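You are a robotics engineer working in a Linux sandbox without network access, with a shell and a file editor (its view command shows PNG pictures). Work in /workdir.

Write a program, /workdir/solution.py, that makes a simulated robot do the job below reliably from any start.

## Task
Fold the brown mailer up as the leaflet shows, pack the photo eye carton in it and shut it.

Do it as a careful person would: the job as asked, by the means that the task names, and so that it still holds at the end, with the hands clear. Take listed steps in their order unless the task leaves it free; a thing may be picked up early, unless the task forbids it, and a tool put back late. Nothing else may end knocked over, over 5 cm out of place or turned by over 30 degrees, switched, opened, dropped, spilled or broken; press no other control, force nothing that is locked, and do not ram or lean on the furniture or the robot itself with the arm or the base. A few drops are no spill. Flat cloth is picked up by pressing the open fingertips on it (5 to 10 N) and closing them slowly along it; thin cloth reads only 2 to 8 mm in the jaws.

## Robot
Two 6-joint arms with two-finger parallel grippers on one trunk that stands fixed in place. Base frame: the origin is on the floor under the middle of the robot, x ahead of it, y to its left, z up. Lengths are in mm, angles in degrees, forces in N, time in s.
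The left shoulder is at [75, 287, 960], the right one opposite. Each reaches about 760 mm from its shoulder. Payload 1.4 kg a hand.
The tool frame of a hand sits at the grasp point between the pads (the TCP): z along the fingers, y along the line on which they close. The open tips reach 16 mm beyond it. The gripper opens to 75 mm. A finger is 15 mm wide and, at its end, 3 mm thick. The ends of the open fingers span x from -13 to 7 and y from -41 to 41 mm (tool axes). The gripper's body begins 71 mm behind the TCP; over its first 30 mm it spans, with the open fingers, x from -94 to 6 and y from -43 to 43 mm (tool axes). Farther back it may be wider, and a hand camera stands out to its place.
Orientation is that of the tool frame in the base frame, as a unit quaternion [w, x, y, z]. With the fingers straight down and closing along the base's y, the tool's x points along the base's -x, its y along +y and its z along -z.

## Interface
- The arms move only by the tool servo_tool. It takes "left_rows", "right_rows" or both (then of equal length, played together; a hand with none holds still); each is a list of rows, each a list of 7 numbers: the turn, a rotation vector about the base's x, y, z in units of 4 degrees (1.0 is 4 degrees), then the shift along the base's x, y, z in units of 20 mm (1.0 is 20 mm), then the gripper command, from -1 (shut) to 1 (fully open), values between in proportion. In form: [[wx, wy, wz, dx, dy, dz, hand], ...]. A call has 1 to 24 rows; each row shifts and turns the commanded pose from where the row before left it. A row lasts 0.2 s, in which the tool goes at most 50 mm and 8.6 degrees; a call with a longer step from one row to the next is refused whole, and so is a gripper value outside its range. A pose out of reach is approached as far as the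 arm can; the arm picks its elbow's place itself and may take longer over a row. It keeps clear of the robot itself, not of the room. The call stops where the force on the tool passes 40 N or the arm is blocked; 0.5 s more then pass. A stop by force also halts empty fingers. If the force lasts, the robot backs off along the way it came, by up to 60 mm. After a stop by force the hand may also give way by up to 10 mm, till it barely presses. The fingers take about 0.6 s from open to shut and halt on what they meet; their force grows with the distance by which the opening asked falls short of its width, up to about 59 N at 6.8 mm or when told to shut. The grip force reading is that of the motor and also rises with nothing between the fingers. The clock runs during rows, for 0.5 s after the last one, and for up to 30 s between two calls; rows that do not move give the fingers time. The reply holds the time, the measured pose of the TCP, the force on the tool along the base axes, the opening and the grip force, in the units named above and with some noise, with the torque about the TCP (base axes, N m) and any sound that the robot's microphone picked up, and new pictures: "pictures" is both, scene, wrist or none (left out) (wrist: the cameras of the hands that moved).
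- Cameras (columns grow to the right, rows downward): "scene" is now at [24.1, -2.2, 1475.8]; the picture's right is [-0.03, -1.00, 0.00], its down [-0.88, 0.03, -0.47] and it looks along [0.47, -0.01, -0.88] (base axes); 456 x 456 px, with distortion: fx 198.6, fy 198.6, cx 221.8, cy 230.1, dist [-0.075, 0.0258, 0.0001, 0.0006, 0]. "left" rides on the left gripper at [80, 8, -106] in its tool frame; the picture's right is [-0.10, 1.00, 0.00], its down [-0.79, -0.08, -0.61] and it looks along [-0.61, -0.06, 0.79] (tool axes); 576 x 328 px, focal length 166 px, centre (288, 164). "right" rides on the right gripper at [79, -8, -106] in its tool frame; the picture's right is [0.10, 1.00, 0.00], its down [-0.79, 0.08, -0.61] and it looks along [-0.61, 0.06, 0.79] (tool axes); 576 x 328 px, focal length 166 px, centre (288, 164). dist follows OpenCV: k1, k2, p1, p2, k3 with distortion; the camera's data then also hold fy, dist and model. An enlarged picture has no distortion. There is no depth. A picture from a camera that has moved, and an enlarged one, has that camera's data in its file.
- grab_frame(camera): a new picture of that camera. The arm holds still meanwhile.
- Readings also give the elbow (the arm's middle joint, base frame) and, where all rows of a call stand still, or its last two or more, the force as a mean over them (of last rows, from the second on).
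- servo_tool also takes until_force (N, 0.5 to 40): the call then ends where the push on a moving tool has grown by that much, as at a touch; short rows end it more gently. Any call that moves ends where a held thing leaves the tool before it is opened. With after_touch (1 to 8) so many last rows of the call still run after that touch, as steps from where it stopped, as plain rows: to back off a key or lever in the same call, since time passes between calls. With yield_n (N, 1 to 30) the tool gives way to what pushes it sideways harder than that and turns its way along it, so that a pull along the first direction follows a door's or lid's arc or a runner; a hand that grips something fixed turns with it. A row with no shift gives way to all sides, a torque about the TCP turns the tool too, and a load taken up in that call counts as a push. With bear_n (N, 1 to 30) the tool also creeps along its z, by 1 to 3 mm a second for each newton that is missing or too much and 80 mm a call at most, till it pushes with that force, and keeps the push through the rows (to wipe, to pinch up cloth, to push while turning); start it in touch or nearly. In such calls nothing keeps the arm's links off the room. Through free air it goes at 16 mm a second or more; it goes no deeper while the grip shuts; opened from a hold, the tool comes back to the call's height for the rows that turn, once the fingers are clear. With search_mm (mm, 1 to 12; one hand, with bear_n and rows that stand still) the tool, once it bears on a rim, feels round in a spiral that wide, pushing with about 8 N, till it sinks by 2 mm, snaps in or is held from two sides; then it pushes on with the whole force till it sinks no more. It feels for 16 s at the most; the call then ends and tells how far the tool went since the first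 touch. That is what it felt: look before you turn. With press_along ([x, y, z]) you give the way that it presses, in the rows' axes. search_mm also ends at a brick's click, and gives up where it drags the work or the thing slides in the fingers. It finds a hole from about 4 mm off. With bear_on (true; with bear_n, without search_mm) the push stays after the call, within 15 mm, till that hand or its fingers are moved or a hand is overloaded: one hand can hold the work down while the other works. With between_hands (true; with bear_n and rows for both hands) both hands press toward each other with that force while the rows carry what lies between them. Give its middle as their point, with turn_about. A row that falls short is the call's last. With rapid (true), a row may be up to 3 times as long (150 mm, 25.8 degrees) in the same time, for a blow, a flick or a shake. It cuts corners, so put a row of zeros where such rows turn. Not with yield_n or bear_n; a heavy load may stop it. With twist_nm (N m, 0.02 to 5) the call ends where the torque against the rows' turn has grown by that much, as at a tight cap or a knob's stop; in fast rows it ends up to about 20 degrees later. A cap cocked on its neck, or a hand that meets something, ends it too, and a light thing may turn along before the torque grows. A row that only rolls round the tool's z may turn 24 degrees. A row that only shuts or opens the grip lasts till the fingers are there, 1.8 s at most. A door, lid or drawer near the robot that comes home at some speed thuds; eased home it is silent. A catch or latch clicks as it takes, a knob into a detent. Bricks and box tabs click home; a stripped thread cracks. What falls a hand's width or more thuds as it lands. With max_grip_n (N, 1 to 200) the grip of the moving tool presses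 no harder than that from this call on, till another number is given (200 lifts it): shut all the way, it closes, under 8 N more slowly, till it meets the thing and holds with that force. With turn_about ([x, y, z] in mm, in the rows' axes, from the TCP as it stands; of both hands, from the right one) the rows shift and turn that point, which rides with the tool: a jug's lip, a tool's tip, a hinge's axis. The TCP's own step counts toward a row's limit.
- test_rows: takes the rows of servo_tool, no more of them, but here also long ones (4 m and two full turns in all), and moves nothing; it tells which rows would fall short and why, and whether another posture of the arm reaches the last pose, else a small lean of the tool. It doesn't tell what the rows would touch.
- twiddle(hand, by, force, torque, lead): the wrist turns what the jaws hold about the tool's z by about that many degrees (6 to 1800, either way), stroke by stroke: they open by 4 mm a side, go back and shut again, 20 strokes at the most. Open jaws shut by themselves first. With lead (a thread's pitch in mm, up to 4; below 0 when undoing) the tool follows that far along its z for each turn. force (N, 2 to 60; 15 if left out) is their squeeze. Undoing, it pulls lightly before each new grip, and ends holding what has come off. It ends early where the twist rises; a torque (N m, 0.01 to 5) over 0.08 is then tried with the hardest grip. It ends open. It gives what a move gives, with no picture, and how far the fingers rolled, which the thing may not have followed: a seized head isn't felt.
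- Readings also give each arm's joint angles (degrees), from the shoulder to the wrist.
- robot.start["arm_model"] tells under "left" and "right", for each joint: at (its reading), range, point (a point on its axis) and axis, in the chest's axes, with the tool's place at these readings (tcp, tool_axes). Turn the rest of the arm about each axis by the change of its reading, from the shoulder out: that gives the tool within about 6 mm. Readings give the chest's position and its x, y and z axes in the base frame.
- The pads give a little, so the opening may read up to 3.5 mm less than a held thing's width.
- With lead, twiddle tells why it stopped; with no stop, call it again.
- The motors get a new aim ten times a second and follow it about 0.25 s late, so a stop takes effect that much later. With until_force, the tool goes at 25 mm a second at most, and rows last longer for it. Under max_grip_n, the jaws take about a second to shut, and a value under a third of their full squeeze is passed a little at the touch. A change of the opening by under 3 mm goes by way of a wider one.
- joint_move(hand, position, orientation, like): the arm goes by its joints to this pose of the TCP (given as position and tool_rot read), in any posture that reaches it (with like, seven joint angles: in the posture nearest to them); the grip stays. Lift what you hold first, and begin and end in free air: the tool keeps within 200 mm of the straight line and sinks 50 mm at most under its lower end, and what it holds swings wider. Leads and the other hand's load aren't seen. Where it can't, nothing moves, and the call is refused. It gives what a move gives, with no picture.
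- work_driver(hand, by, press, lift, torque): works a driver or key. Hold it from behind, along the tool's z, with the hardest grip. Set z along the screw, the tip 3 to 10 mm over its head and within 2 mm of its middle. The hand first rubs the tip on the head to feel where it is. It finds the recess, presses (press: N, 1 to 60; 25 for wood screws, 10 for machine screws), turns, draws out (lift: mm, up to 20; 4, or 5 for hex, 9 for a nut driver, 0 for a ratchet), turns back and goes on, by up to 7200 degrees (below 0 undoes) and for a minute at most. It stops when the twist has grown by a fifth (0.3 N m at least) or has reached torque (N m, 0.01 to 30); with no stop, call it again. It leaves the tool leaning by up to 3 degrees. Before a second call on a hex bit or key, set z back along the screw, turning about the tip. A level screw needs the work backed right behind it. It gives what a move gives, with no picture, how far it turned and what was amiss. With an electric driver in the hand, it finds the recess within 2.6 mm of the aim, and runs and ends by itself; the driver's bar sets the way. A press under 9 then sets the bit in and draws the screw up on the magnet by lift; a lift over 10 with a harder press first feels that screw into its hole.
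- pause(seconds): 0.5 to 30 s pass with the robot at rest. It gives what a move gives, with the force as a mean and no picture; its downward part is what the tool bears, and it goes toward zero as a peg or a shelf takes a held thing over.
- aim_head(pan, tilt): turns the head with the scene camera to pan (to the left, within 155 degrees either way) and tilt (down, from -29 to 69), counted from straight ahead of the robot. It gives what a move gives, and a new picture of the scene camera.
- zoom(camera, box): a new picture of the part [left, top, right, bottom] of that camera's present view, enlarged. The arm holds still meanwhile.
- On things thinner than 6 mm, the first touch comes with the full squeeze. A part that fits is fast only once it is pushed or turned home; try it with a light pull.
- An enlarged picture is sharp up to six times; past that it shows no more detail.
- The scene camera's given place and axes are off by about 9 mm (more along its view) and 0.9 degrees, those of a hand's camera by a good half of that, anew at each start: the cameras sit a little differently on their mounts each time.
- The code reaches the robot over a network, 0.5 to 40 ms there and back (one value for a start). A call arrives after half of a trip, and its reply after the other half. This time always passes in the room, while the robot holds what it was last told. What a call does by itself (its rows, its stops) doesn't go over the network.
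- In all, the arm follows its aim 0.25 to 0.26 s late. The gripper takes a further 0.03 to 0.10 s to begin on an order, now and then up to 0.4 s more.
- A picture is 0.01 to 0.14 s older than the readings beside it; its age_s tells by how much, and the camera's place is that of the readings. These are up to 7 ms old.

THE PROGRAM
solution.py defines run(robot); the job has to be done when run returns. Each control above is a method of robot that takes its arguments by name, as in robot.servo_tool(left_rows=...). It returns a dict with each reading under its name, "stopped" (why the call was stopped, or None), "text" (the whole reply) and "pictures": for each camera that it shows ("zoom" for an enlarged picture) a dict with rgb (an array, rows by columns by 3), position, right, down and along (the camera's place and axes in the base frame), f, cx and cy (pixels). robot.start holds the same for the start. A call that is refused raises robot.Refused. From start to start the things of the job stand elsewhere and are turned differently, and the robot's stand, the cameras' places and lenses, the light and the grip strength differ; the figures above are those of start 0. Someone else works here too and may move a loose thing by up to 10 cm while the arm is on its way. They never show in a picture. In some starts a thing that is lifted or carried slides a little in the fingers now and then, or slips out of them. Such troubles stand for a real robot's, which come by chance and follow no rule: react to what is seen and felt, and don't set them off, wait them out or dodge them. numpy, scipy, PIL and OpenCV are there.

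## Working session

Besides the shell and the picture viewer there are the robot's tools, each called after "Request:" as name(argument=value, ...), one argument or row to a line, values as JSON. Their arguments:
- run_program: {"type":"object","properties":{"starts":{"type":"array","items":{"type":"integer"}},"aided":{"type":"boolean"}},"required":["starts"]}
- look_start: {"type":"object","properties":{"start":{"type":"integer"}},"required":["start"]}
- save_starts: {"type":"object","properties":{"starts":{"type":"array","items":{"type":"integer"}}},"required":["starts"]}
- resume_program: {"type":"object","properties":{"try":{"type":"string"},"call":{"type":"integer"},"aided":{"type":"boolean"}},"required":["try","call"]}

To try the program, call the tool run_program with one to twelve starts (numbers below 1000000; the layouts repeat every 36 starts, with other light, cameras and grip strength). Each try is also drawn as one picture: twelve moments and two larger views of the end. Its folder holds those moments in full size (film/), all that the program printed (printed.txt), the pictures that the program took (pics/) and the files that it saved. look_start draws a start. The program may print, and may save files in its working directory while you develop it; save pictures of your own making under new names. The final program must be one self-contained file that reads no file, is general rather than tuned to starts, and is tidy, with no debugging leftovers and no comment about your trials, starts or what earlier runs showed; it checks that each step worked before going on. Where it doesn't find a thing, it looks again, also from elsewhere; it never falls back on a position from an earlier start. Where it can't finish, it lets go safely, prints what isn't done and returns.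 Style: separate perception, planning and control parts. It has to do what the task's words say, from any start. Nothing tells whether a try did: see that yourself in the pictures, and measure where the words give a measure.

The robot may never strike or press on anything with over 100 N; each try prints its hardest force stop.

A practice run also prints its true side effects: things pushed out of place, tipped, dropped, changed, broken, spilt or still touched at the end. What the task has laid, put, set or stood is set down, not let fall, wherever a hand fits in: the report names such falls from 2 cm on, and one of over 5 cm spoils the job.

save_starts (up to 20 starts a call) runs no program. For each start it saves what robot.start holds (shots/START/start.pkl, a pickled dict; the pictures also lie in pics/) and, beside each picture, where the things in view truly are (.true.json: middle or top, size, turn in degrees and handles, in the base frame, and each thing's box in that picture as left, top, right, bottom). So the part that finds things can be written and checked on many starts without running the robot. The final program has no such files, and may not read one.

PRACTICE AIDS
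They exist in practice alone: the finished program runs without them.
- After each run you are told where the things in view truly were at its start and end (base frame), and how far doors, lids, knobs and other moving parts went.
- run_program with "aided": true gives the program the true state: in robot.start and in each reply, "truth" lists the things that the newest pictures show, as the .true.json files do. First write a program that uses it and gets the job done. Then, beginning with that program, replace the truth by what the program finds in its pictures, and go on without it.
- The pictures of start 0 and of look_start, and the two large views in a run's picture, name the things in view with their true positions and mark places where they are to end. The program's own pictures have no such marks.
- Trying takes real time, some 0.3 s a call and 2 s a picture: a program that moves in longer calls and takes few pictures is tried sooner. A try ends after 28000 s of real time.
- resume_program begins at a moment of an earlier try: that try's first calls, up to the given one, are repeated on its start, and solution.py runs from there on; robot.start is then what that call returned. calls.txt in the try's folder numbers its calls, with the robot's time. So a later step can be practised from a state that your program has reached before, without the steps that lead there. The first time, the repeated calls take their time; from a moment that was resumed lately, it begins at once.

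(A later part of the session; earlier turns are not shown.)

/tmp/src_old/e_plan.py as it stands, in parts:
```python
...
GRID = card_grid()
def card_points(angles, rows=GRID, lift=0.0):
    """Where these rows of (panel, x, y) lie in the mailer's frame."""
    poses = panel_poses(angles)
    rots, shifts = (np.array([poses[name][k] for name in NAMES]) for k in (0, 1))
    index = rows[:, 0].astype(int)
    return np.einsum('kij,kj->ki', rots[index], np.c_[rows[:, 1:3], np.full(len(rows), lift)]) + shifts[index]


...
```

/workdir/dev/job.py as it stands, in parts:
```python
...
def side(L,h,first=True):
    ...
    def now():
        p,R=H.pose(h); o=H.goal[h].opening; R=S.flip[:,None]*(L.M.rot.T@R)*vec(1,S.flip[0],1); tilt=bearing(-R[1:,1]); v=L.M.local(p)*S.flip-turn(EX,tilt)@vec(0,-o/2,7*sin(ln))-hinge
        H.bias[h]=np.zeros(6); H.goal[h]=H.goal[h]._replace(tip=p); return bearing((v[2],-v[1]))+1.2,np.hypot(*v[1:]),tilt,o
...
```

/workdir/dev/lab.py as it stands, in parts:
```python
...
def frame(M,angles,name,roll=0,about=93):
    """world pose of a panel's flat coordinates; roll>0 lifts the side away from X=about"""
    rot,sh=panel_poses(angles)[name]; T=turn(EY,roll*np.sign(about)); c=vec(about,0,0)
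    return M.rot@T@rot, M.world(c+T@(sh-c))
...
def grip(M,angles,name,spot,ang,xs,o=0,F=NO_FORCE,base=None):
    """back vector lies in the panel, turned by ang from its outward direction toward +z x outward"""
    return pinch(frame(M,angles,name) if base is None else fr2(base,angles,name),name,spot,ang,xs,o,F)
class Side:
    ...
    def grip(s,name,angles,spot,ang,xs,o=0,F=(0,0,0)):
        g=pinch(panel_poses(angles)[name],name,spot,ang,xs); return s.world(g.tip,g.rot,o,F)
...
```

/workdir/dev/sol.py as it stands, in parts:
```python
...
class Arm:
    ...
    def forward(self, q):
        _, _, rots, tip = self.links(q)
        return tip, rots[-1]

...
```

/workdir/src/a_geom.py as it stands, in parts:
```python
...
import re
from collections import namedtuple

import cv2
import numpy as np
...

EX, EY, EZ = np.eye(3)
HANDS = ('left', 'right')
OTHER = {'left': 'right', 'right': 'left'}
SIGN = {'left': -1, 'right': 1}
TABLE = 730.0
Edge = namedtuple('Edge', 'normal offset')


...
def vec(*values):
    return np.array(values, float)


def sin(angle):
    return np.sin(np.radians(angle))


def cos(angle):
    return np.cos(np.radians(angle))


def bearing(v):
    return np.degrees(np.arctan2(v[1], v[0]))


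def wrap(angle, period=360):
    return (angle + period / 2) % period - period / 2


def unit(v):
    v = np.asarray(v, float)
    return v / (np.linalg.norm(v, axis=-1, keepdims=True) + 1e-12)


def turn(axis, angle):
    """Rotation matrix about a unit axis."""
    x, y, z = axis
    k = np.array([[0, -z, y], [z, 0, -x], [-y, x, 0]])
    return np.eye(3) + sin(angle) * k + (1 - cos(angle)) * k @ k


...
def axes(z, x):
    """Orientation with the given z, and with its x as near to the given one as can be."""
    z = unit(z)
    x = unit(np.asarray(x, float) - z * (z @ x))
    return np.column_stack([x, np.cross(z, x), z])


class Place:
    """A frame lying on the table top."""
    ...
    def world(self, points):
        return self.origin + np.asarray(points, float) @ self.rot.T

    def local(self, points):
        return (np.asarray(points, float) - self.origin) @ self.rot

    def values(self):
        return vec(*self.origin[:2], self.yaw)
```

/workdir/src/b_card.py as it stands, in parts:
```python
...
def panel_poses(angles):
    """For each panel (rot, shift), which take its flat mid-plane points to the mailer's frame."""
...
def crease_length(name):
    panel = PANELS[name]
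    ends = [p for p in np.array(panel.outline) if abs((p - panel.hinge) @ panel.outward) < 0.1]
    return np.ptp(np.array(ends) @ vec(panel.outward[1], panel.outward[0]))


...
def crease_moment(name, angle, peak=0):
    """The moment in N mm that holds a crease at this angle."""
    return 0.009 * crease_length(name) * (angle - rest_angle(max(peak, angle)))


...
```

```bash
cd /workdir; pkill -f scan.py; tail -3 /tmp/scan246.txt | cut -c1-200; rm src/e_plan.py; mv src/f_ctl.py src/g_ctl.py
cat > src/e_strokes.py <<'E'


# ---------------------------------------------------------------------- planning: the strokes
# Strokes are written in the mailer's frame as for the right hand. The left hand plays them
# mirrored, so that x points to each hand's own side. A lean is the tool's tilt toward x, its
# tilt toward y and the heading of its own x.

Goal = namedtuple('Goal', 'tip rot opening force')
Stroke = namedtuple('Stroke', 'paths speed spin settle track')
Grip = namedtuple('Grip', 'x y slant side')   # a pinch on the front wall
SCOOP_GRIP = Grip(62, -82, 15, -1)
HOLD_GRIP = {'left': Grip(48, -82, 36, 1), 'right': Grip(62, -82, 36, 1)}
LID_HINGE = vec(12, 55.3, 54.4)
TUCK_SLANT = 33


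def stroke(hand, *goals, speed=20, spin=6, settle=None, track=None):
    return Stroke({hand: goals}, speed, spin, settle, track)


def load(force=(0, 0, 0), moment=(0, 0, 0), arm=(0, 0, 0)):
    return np.r_[force, moment + np.cross(arm, force)].astype(float)


def leaning(toward_x, toward_y, heading):
    back = unit(vec(sin(toward_x) / cos(toward_x), sin(toward_y) / cos(toward_y), 1))
    tilt = turn(unit(np.cross(EZ, back)), np.degrees(np.arccos(min(back[2], 1))))
    return tilt @ axes(-EZ, vec(cos(heading), sin(heading), 0))


def at(tip, lean, opening=0, force=(0, 0, 0)):
    return Goal(vec(*tip), leaning(*lean), opening, load(force))


def on_panel(name, angles, spot):
    rot, shift = panel_poses(angles)[name]
    return shift + rot @ vec(*spot)


def pinch(name, angles, spot, slant, side, opening=0):
    """The fingers on both faces of a panel, slanting away from its outward direction."""
    rot, shift = panel_poses(angles)[name]
    outward = vec(*PANELS[name].outward, 0)
    along = np.cross(EZ, outward)
    back, across = outward * cos(slant) + along * sin(slant), along * cos(slant) - outward * sin(slant)
    return Goal(shift + rot @ vec(*spot, 0), rot @ axes(-back, across * side), opening, NO_FORCE)


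def moved(goal, *shift):
    return goal._replace(tip=goal.tip + vec(*shift))


def drawn_back(goal, distance):
    return goal._replace(tip=goal.tip - goal.rot[:, 2] * distance)


def swung(goal, rot, pivot):
    return goal._replace(tip=pivot + rot @ (goal.tip - pivot), rot=rot @ goal.rot)


def mirror(goal):
    flip = vec(-1, 1, 1)
    return Goal(flip * goal.tip, flip[:, None] * goal.rot * vec(1, -1, 1), goal.opening, goal.force * np.r_[flip, -flip])


def to_world(goal, place, hand):
    goal = goal if hand == 'right' else mirror(goal)
    return Goal(place.world(goal.tip), place.rot @ goal.rot, goal.opening, (goal.force.reshape(2, 3) @ place.rot.T).ravel())


def to_own(goal, place, hand):
    goal = Goal(place.local(goal.tip), place.rot.T @ goal.rot, goal.opening, (goal.force.reshape(2, 3) @ place.rot).ravel())
    return goal if hand == 'right' else mirror(goal)


def placed(strokes, place):
    for item in strokes:
        yield item._replace(paths={hand: [to_world(goal, place, hand) for goal in goals]
                                   for hand, goals in item.paths.items()})


def hand_gap(goal, points):
    """About how far each point is from the fingers, the gripper's body and the camera."""
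    x, y, z = ((points - goal.tip) @ goal.rot).T
    depth, aside = -z, np.abs(y) - goal.opening / 2
    finger = np.max([-depth, depth - 90, x - 7, 0.71 * (-x - 8 - depth), -aside, 0.95 * (aside - 3 - 0.32 * depth)], 0)
    body = np.max([85 - depth, depth - 190, x - 7, -x - 94, np.abs(y) - 48], 0)
    camera = np.max([np.abs(depth - 130) - 18, -x, x - 100, np.abs(y) - 22], 0)
    return np.min([finger, body, camera], 0)


def hold_down(hand, spot, lean, force=18, height=80):
    yield stroke(hand, at((*spot, height), lean), at((*spot, 14), lean), speed=25, settle=2)
    yield stroke(hand, at((*spot, 2), lean), speed=6)
    yield stroke(hand, at((*spot, 2), lean, 0, (0, 0, -force)))


def let_up(hand, spot, lean):
    yield stroke(hand, at((*spot, 2), lean), at((*spot, 12), lean))


def front_grip(grip, angle, down=0, opening=0, back=0):
    goal = pinch('front', {'front': angle}, (grip.x, grip.y - back), grip.slant, grip.side, opening)
    return goal._replace(force=load((0, 0, -down)))


def take_front(hand, grip, angle):
    yield stroke(hand, front_grip(grip, angle, 0, 40, 60), front_grip(grip, angle, 0, 40, 40), settle=2)
    yield stroke(hand, front_grip(grip, angle, 0, 40), speed=10)
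    yield stroke(hand, front_grip(grip, angle))


def leave_front(hand, grip, angle=90):
    yield stroke(hand, front_grip(grip, angle), front_grip(grip, angle, 0, 24))
    above = front_grip(grip, angle, 0, 24, 45)
    yield stroke(hand, above, moved(above, 110, 15, 35))


def carry(hand, grip, angle, start, end):
    """Slide the mailer by its front wall; these strokes are in the base frame."""
    goal = moved(front_grip(grip, angle), 0, 0, 4)
    yield stroke(hand, *[to_world(goal, between(start, end, s), hand) for s in np.linspace(0, 1, 5)], speed=8, spin=3)
    yield stroke(hand, to_world(front_grip(grip, angle, 6), end, hand), speed=3)


SCOOP_HOLD = (30, -30), (22, 8, 0)
PITCH_HOLD = (40, 86), (27, 25, 25)
FLOOR_HOLD = (55, 16), (22, -6, 0)


def scoop_front(grip=SCOOP_GRIP, tilt=35):
    """Put a finger under the front wall where it overhangs the table, raise it and pinch it."""
    down, inward = vec(0, sin(tilt), -cos(tilt)), vec(0, cos(tilt), sin(tilt))

    def under(angle, depth, opening, force=0.0, gap=0):
        rim = on_panel('front', {'front': angle}, (grip.x, -109.3 - gap, -HALF))
        return Goal(rim + down * depth + inward * opening / 2, front_grip(grip, 90 - tilt).rot, opening,
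                    load(force * (inward + 0.3 * vec(0, sin(angle), cos(angle)))))

    yield from hold_down('left', *SCOOP_HOLD)
    yield stroke('right', under(0, -60, 75, gap=12), under(0, -10, 75, gap=12), speed=35, settle=1.5)
    yield stroke('right', under(0, 18, 75, gap=10), under(0, 18, 75), speed=6)
    rise = [under(*row) for row in ((6, 18, 75, 1.3), (12, 18, 75, 2.5), (20, 19, 75, 3), (28, 20, 70, 3),
                                    (36, 22, 60, 3), (45, 25, 45, 3), (53, 30, 24, 3.5))]
    yield stroke('right', *rise, speed=5)
    yield stroke('right', front_grip(grip, 55, 0, 10, -3)._replace(force=0.6 * rise[-1].force),
                 *[front_grip(grip, 55, back=-3)] * 3)
    yield from let_up('left', *SCOOP_HOLD)
    yield stroke('left', at((40, 0, 60), SCOOP_HOLD[1]), at((130, 70, 90), (30, 10, 10)), speed=25)


def pitch_floor(grip, top=88):
    """Break the back crease: the left hand holds the back wall flat while the right stands the floor up."""
    def pitched(front, pitch, down=0.0, peak=0):
        rot, pivot = turn(EX, -pitch), vec(0, 56.5, HALF)
        goal = swung(front_grip(grip, front), rot, pivot)
        moment, hinge = crease_moment('front', front, 55), pivot + rot @ vec(62, -113, 0)
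        lift = (crease_moment('back', pitch, peak) - moment + 14 * cos(pitch)) / 113
        return goal._replace(force=load(rot @ vec(0, down, lift), -moment * EX, hinge - goal.tip))

    yield from hold_down('left', *PITCH_HOLD, height=50)
    yield stroke('right', *[pitched(55 - 0.8 * p, p, 1.5) for p in (5, 15, 30, 45, 60, 75, top)], speed=10)
    yield stroke('right', pitched(0, 70, 1, top), pitched(20, 46, 1, top), speed=15)
    yield from let_up('left', *PITCH_HOLD)
    yield stroke('left', at((150, 90, 100), (35, 10, 25)), speed=25)
    yield stroke('right', *[pitched(*row)._replace(force=NO_FORCE) for row in ((30, 35), (43, 20), (55, 5))],
                 front_grip(grip, 62, 2), front_grip(grip, 70, 5), speed=12)


BACK_ROWS = np.array([row for row in np.vstack([RIM[:, :3], GRID])
                      if NAMES[int(row[0])].split(' ', 1)[-1] in ('back', 'lid', 'flap', 'wing', 'back ear')])
WALL_LEANS = {'back': ((18, 22, -35), (5, 2, -30)), 'front': ((20, -20, -40), (22, -10, -25))}


def clear_of_back(goal, angle, way):
    """The goal, shifted along a way till the hand just clears the back wall and the lid."""
    points = card_points({'back': angle}, BACK_ROWS, -HALF)
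    for _ in range(90):
        if hand_gap(goal, points).min() >= -0.3:
            break
        goal = moved(goal, *way)
    return goal


def behind_back(angle, radius, lean, moment):
    push = moment / radius * vec(0, -sin(angle) - 0.35 * cos(angle), cos(angle) - 0.35 * sin(angle))
    goal = at(on_panel('back', {'back': angle}, (68, 56.5 + radius, -4.5)), lean, 0, push)
    return clear_of_back(goal, angle, (0, sin(angle), -cos(angle)))


def against_holder(grip, rows):
    """The left hand goes through goals while the right, on the front wall, takes up their push."""
    holds = []
    for goal, angle in rows:
        hold, push = front_grip(grip, angle, 6), mirror(goal)
        holds.append(hold._replace(force=hold.force - load(push.force[:3] * LEVEL, arm=(push.tip - hold.tip) * LEVEL)))
    return Stroke({'left': [goal for goal, _ in rows], 'right': holds}, 10, 6, None, None)


def push_back_over(grip, start):
    """Reach under the lid and push the back wall up and over the floor."""
    def under(angle, depth, toward_y, force=0.5):
        tip = 74, 46 + 154 * cos(angle), HALF + 154 * sin(angle) - depth
        return clear_of_back(at(tip, (36, toward_y, -85), 0, (0, -force, 0)), angle, EY)

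    start = np.clip(start, 22, 68)
    entry = moved(under(start, 40, -4, 0), 0, 20, 0)
    way = [moved(entry, 100, -60, 105), moved(entry, 75, -10, 70), moved(entry, 45, 0, 20), entry]
    yield Stroke({'left': way, 'right': [front_grip(grip, 92, 6)]}, 20, 6, None, None)
    rows = [(start, 40, -4)] + [row for row in ((42, 38, -2), (55, 36, 0), (68, 36, 8)) if row[0] > start + 3]
    yield against_holder(grip, [(under(*row), 92) for row in rows])
    for rows in (((76, 95, (35, 26, -70), 80, 92), (82, 66, (33, 38, -50), 110, 92), (95, 52, (32, 42, -35), 150, 88)),
                 ((108, 48, (28, 38, -35), 170, 75), (120, 47, (24, 32, -35), 170, 60), (134, 47, (18, 22, -35), 185, 52))):
        yield against_holder(grip, [(behind_back(*row[:4]), row[4]) for row in rows])


def crush_wall(hand, wall, tip, meanwhile=()):
    """Press a wall that lies over the floor nearly flat, so that it will spring back to upright."""
    way, (first, second) = PANELS[wall].outward[1], WALL_LEANS[wall]
    arm = tip[1] * way - 56.5, tip[2] - HALF
    radius = np.hypot(*arm)

    def press(angle, force, lean=second, inward=0.2):
        spot = tip[0], way * (56.5 + radius * cos(angle)), HALF + radius * sin(angle)
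        return at(spot, lean, 0, (0, -way * force * inward, -force))

    yield stroke(hand, press(bearing(arm) + 4, 8, first, 0.15), speed=5)
    yield from meanwhile
    yield stroke(hand, press(138, 12, first), press(141, 14), speed=5, spin=3)
    yield stroke(hand, press(147, 20), press(160, 32), press(160, 32), speed=5)
    yield stroke(hand, press(143, 8, inward=0.1), press(138, 7, first, 0.1), speed=5, spin=3)


def crush_back(grip, tip):
    """The right hand makes room while the back wall is crushed, and holds again as it comes up."""
    away = [front_grip(grip, 48, 0, 30, -2), front_grip(grip, 48, 0, 30, 34)]
    away.append(moved(away[1], 110, 25, 20))
    yield stroke('right', against_holder(grip, [(behind_back(134, 47, (18, 22, -35), 185), 48)]).paths['right'][0])
    yield from crush_wall('left', 'back', tip, [stroke('right', *away)])
    yield stroke('right', *away[::-1], speed=15)
    yield stroke('right', front_grip(grip, 48))
    yield stroke('right', front_grip(grip, 48, 6))
    rows = ((130, 47, (18, 22, -35), 90, 48), (118, 48, (24, 26, -40), 60, 55), (104, 50, (28, 28, -55), 30, 70),
            (90, 56, (33, 22, -72), 0, 85), (76, 60, (36, 22, -80), 0, 92))
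    yield against_holder(grip, [(behind_back(*row[:4]), row[4]) for row in rows])
    yield stroke('left', at((160, 95, 80), (30, 15, -80)), at((150, 5, 125), (20, 0, -70)))


def before_front(angle, force=0.0, radius=45, gap=5):
    tip = on_panel('front', {'front': angle}, (58, -56.5 - radius, -gap))
    return at(tip, WALL_LEANS['front'][0], 0, (0, force * sin(angle), force * cos(angle)))


def push_front_over(grip):
    yield stroke('left', at((90, 14, 100), FLOOR_HOLD[1]))
    yield from hold_down('left', *FLOOR_HOLD, force=28, height=65)
    yield stroke('right', front_grip(grip, 100), spin=5)
    yield stroke('right', front_grip(grip, 58))
    yield stroke('right', front_grip(grip, 58, 0, 20), front_grip(grip, 58, 0, 20, 45))
    yield stroke('right', before_front(58, 0, 85, 25), before_front(58, 0, 45, 20), speed=15, settle=1.5)
    yield stroke('right', before_front(75, 1), before_front(100, 2.2), speed=6)
    yield stroke('right', before_front(120, 3.4), before_front(133, 4, gap=3), speed=6)


def crush_front(tip):
    yield from crush_wall('right', 'front', tip)
    yield stroke('right', before_front(120, 1), before_front(100), before_front(88, gap=12),
                 before_front(88, 0, 80, 12), speed=8)
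    yield from let_up('left', *FLOOR_HOLD)
    yield stroke('left', at((62, 0, 75), FLOOR_HOLD[1]), at((150, 0, 90), FLOOR_HOLD[1]))


BEHIND, BEFORE, BESIDE = (42, 0, -80), (27, 8, 10), (38, 0, 0)


def fold_ears(hand, height=25):
    """Bend each ear in with a fingertip, then push both far in with the open fingers."""
    def ear(way, angle, lean, radius=42, gap=9):
        return at((90 + radius * cos(angle) + gap * sin(angle),
                   way * (56.5 - radius * sin(angle) + gap * cos(angle)), height), lean)

    def both(x, opening, force=0.0):
        return at((x, 0, height), BESIDE, opening, (-force, 0, 0.2 * force))

    yield stroke(hand, at((175, 50, 70), BEHIND), at((170, 105, 40), BEHIND), at((133, 105, height), BEHIND),
                 speed=25, settle=2.5)
    yield stroke(hand, *[ear(1, a, BEHIND, r) for a, r in ((0, 44), (30, 42), (60, 40), (85, 38))], speed=8)
    yield stroke(hand, at((150, 0, height + 15), BEHIND), at((150, -45, 62), BEFORE), at((140, -84, 50), BEFORE),
                 at((130, -84, height), BEFORE))
    yield stroke(hand, *[ear(-1, a, BEFORE, r, gap) for a, r, gap in ((0, 44, 6), (30, 42, 7), (60, 40, 9), (85, 38, 11))],
                 speed=8)
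    yield stroke(hand, both(155, 0), both(155, 75), settle=2)
    yield stroke(hand, both(125, 75, 1.5), both(103, 62, 4.5), speed=7)
    yield stroke(hand, both(85, 68, 4), both(66, 75, 2.5), speed=7)
    yield stroke(hand, both(100, 66), both(135, 66), speed=10)
    yield stroke(hand, at((255, 30, 110), (30, 10, -90)), speed=25)


def roll_box(holder, grip, top=52):
    """Break the crease of the far side wall by rolling the box onto it."""
    pivot = vec(-93, 0, HALF)

    def rolled(angle):
        goal = swung(front_grip(grip, 90), turn(EY, -angle), pivot)
        return goal._replace(force=load(-EZ, -110 * EY, pivot - goal.tip))

    yield stroke(holder, *[rolled(top * s) for s in (0.1, 0.25, 0.5, 0.75, 1)], speed=10)
    yield stroke(holder, *[rolled(top * s) for s in (0.75, 0.5, 0.25)], front_grip(grip, 90, 2),
                 front_grip(grip, 90, 8), speed=12)


def stand_lid_up(hand):
    """Nudge the lid's wing from behind, for the back wall sags when its ear is folded."""
    yield stroke(hand, *[at(tip, BEHIND) for tip in ((190, 60, 110), (170, 150, 110), (108, 150, 112))], speed=25)
    yield stroke(hand, at((108, 50, 112), BEHIND), speed=12)
    yield stroke(hand, at((108, 85, 112), BEHIND), speed=6)
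    yield stroke(hand, at((165, 85, 105), BEHIND))


def raise_side(hand):
    def behind(angle, lean, y=8, radius=94):
        return at((93 + radius * cos(angle) + 5 * sin(angle), y, HALF + radius * sin(angle) - 5 * cos(angle)), lean)

    under = 45, 10, -98
    yield stroke(hand, at((228, 8, 80), under), at((218, 8, 15), under), settle=2.5)
    yield stroke(hand, at((186, 8, 20), under), at((180, 8, 40), under), speed=10)
    yield stroke(hand, behind(38, under, radius=90), behind(55, (43, 8, -98)), behind(75, (35, 2, -96)),
                 behind(90, (22, -5, -95), 0), speed=10)


def astride(x, z, opening, down=0.0, inward=0.0):
    """The fingers on both sides of a side wall, the inner one at x."""
    return at((x + opening / 2, -6, z), (0, -17, -90), opening, (-inward, 0, -down))


def roll_side_in(hand):
    """Push the inner wall over the ears and down while the outer finger keeps the outer wall up."""
    def over(angle, lean):
        return at((93 - 36 * sin(angle) + 5 * cos(angle), -4, 54.5 + 36 * cos(angle) + 5 * sin(angle)), lean)

    yield stroke(hand, over(25, (15, -10, -92)), over(50, (8, -14, -90)), over(70, (0, -17, -90)), speed=8)
    yield stroke(hand, astride(60, 66, 38, 3, 2), astride(54, 60, 44, 3), speed=6)
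    yield stroke(hand, astride(57, 46, 40, 3), astride(62, 37, 34, 2), speed=5)
    yield stroke(hand, astride(68, 29, 28, 2), speed=4)


def squeeze_side(hand, opening):
    yield stroke(hand, astride(75, 19, 20, 3), speed=4)
    yield stroke(hand, *[astride(89.5 - opening / 2, 26, opening, -1)] * 2, speed=2)


def press_tabs_home(hand, opening, force):
    yield stroke(hand, astride(89.5 - opening / 2, 12, opening, force), speed=3)


def ease_side(hand, opening):
    yield stroke(hand, astride(89.5 - opening / 2, 22, opening))
    yield stroke(hand, astride(75, 26, 20))


def leave_side(hand):
    yield stroke(hand, astride(72, 20, 35))
    yield stroke(hand, astride(72, 90, 35), at((200, -10, 125), (20, -10, -85), 35))


WALL_HOLD = 33, -5, -90


def hold_wall(hand, force=20):
    """Hold the tray down by the top of a side wall."""
    yield stroke(hand, at((180, -20, 130), WALL_HOLD), at((135, -20, 110), WALL_HOLD), at((90.5, 0, 66), WALL_HOLD), settle=1)
    yield stroke(hand, at((90.5, 0, 57), WALL_HOLD), speed=4)
    yield stroke(hand, at((90.5, 0, 57), WALL_HOLD, 0, (0, 0, -force)))


def leave_wall(hand):
    yield stroke(hand, at((90.5, 0, 57), WALL_HOLD), at((90.5, 0, 70), WALL_HOLD), speed=8)
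    yield stroke(hand, at((135, -20, 110), WALL_HOLD), at((180, -20, 130), WALL_HOLD))


def bend_wing(hand, lid, top=95):
    """Pinch the wing and turn it forward."""
    axis = -panel_poses(lid)['lid'][0][:, 1] * crease_length('right wing')

    def held(angle, opening=0, back=0, moment=0.0):
        goal = pinch('right wing', {**lid, 'right wing': angle}, (109.4, 178), 45, -1, opening)
        return drawn_back(goal, back)._replace(force=load(moment=axis * moment))

    yield stroke(hand, held(0, 50, 90), held(0, 50, 45), speed=25, settle=2)
    yield stroke(hand, held(0, 50), speed=10)
    yield stroke(hand, held(0))
    yield stroke(hand, held(15, moment=1), held(30, moment=0.6),
                 *[held(a, moment=0.45) for a in np.linspace(30, top, 8)[1:]], speed=5, spin=4)
    rest = 0.58 * top
    yield stroke(hand, *[held(a) for a in np.linspace(top, rest, 4)[1:]])
    yield stroke(hand, held(rest, 16), held(rest, 16, 45), speed=12)


def crush_wing(hand, lid, rest=47):
    """Straddle lid and wing and squeeze them flat, so that the wing will spring back to square."""
    rot = panel_poses(lid)['lid'][0]

    def around(angle, force=0.0, radius=35, out=0, gap=16, width=None):
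        opening = (width or radius * sin(angle)) + gap
        goal = pinch('lid', lid, (92.4 + radius * cos(angle) + out, 178), -45, -1, opening)
        return Goal(goal.tip + rot[:, 2] * (opening / 2 - gap), goal.rot, opening,
                    load(rot @ vec(-sin(angle), 0, cos(angle)) * 0.65 * force))

    start = min(rest - 10, 70)
    yield stroke(hand, moved(around(start, out=22), 0, 0, 12), around(start, out=22), settle=2)
    yield stroke(hand, around(start), around((start + 90) / 2, 1.5, 33), around(90, 2.5, 32), speed=6)
    yield stroke(hand, around(115, 3, 33, gap=14), around(135, 3, 36, gap=9), speed=6)
    yield stroke(hand, around(150, 1, 36, gap=4), *[around(180, 0, 30, gap=1.5, width=6)._replace(opening=3)] * 2, speed=4)
    yield stroke(hand, around(150, gap=6), around(130, gap=10), around(110), around(90), around(70), speed=6)
    yield stroke(hand, around(70, out=35), speed=15)


def bend_flap(hand, lid, start=0, tool=68, back=-52, fore=10):
    """Pinch the flap, turn it forward, and swing the lid back beneath it to fold it further."""
    def held(tilt, turned, opening=0, out=0, moment=0.0, pull=0.0):
        angles = {'back': lid['back'], 'lid': tilt + 90 - lid['back'], 'flap': turned - tilt}
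        goal = drawn_back(pinch('flap', angles, (12, 245.7), -38, -1, opening), out)
        return goal._replace(force=load((0, pull * cos(tilt), pull * sin(tilt)), 154 * moment * EX))

    tilt = lid['back'] + lid['lid'] - 90
    first = tilt + start
    yield stroke(hand, held(tilt, first, 50, 75), held(tilt, first, 50, 45), speed=25, settle=2)
    yield stroke(hand, held(tilt, first, 50), speed=10)
    yield stroke(hand, held(tilt, first))
    turns = [held(tilt, t, moment=1 if t < 20 else 0.5) for t in (15, 30, 43, 55, tool) if t > first or t == tool]
    yield stroke(hand, *turns, speed=5, spin=4)
    yield stroke(hand, held(tilt - 14, tool, moment=0.5, pull=2),
                 *[held(t, tool, moment=0.6, pull=1.5) for t in np.linspace(-28, back, 3)], speed=6)
    yield stroke(hand, *[held(t, tool, moment=0.3) for t in np.linspace(back, fore, 6)[1:]], speed=8)
    yield stroke(hand, held(0, 60))
    yield stroke(hand, held(0, 60, 20), held(0, 60, 20, 45), speed=12)


def over_lid(rear, tilt, opening, force=(0, 0, 0)):
    """The open hand across lid and flap, with its rear finger on this spot of the lid."""
    rot = turn(EX, tilt)
    return Goal(rear + rot @ vec(0, -opening / 2, 7 * sin(TUCK_SLANT)),
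                rot @ axes(-vec(sin(TUCK_SLANT), 0, cos(TUCK_SLANT)), EX), opening, load(force))


def lower_lid(hand, start, flap):
    """Bring the lid down with the rear finger and curl the flap under it with the front one."""
    def lid_frame(tilt, back=91):
        rot, shift = panel_poses({'back': back, 'lid': tilt + 90 - back})['lid']
        return rot, shift + rot @ vec(LID_HINGE[0], 218.7, 0)

    def pushing(tilt, hand_tilt=0, force=0.0, back=91):
        rot, crease = lid_frame(tilt, back)
        return over_lid(crease + rot @ vec(0, -33, -HALF), hand_tilt, 75, rot[:, 2] * force)

    def curling(tilt, angle, rear, radius, inward):
        rot, crease = lid_frame(tilt)
        rear = crease + rot @ vec(0, -rear, -HALF)
        span = rear - crease - rot @ turn(EX, angle) @ vec(0, radius, -HALF)
        return over_lid(rear, bearing(span[1:]), np.linalg.norm(span), (0, inward, -0.8))

    first = pushing(np.clip(start, 0, 45), back=85)
    yield stroke(hand, moved(first, 0, 10, 50), moved(first, 0, 8, 0), settle=1.5)
    rows = (10, 0, 0.3), (20, 0, 0.5), (35, 0, 0.8), (47, -2, 1), (58, -5, 1)
    for row in rows:
        if row[0] > min(start, 45):
            yield stroke(hand, pushing(*row), track=7 if row[0] < 40 else 5)
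    yield stroke(hand, curling(58, min(flap, 70), 33, 37, 0), curling(58, 75, 34, 36, 0.3), curling(59, 92, 35, 35, 0.8),
                 curling(60, 110, 36, 35, 1), track=4)


def lid_hold(goal):
    """For a hand across the lid: the lid's tilt, the rear finger's radius and the hand's tilt."""
    hand_tilt = bearing(-goal.rot[1:, 1])
    arm = goal.tip - over_lid(LID_HINGE, hand_tilt, goal.opening).tip
    return bearing((arm[2], -arm[1])) + 1.2, np.hypot(*arm[1:]), hand_tilt


def on_lid(tilt, radius, hand_tilt, opening, force):
    return over_lid(LID_HINGE + radius * vec(0, -sin(tilt - 1.2), cos(tilt - 1.2)), hand_tilt, opening,
                    force * vec(0, -cos(tilt), -sin(tilt)))


def enter_flap(hand, now, end=71):
    tilt, radius, hand_tilt = lid_hold(now)
    yield stroke(hand, *[on_lid(tilt + (end - tilt) * s, radius, hand_tilt + (end - tilt) * s, now.opening, 1.2)
                         for s in (0.5, 1)], track=3)


def press_lid(hand, now):
    tilt, radius, hand_tilt = lid_hold(now)
    yield stroke(hand, on_lid(tilt + 1, radius, hand_tilt - 8, now.opening + 8, 1.3),
                 on_lid(tilt + 3, radius, hand_tilt - 20, now.opening + 22, 1.5), on_lid(tilt + 7, radius, 2, 68, 1.5),
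                 on_lid(86, radius, 0, 68, 2), on_lid(93, radius, 0, 68, 3), track=4)
    shut = on_lid(90, radius, 0, 68, 0)
    yield stroke(hand, shut, moved(shut, 0, 0, 20), speed=4)
    yield stroke(hand, moved(shut, 40, 0, 80), moved(shut, 170, 0, 90))
E
python3 - <<'E'
p='/workdir/src/a_geom.py'; s=open(p).read()
s=s.replace("EX, EY, EZ = np.eye(3)\n","EX, EY, EZ = np.eye(3)\nLEVEL = EX + EY\n").replace("Edge = namedtuple('Edge', 'normal offset')\n","")
s=s.replace("from collections import namedtuple\n","from collections import namedtuple\nfrom itertools import chain, product\n")
s+='''

def between(start, end, share):
    change = end.values() - start.values()
    return Place(*(start.values() + share * vec(*change[:2], wrap(change[2]))))


class Line(namedtuple('Line', 'normal offset')):
    """A straight line on the table; its normal points away from the robot."""

    def beyond(self, points):
        return points @ self.normal - self.offset
'''
open(p,'w').write(s)
E
```

```text
    H.bias[h]=np.zeros(6); H.goal[h]=H.goal[h]._replace(tip=p); return bearing((v[2],-v[1]))+1.2,np.hypot(*v[1:]),tilt,o
    ^^^^^^
AttributeError: 'DryHands' object has no attribute 'bias'
```

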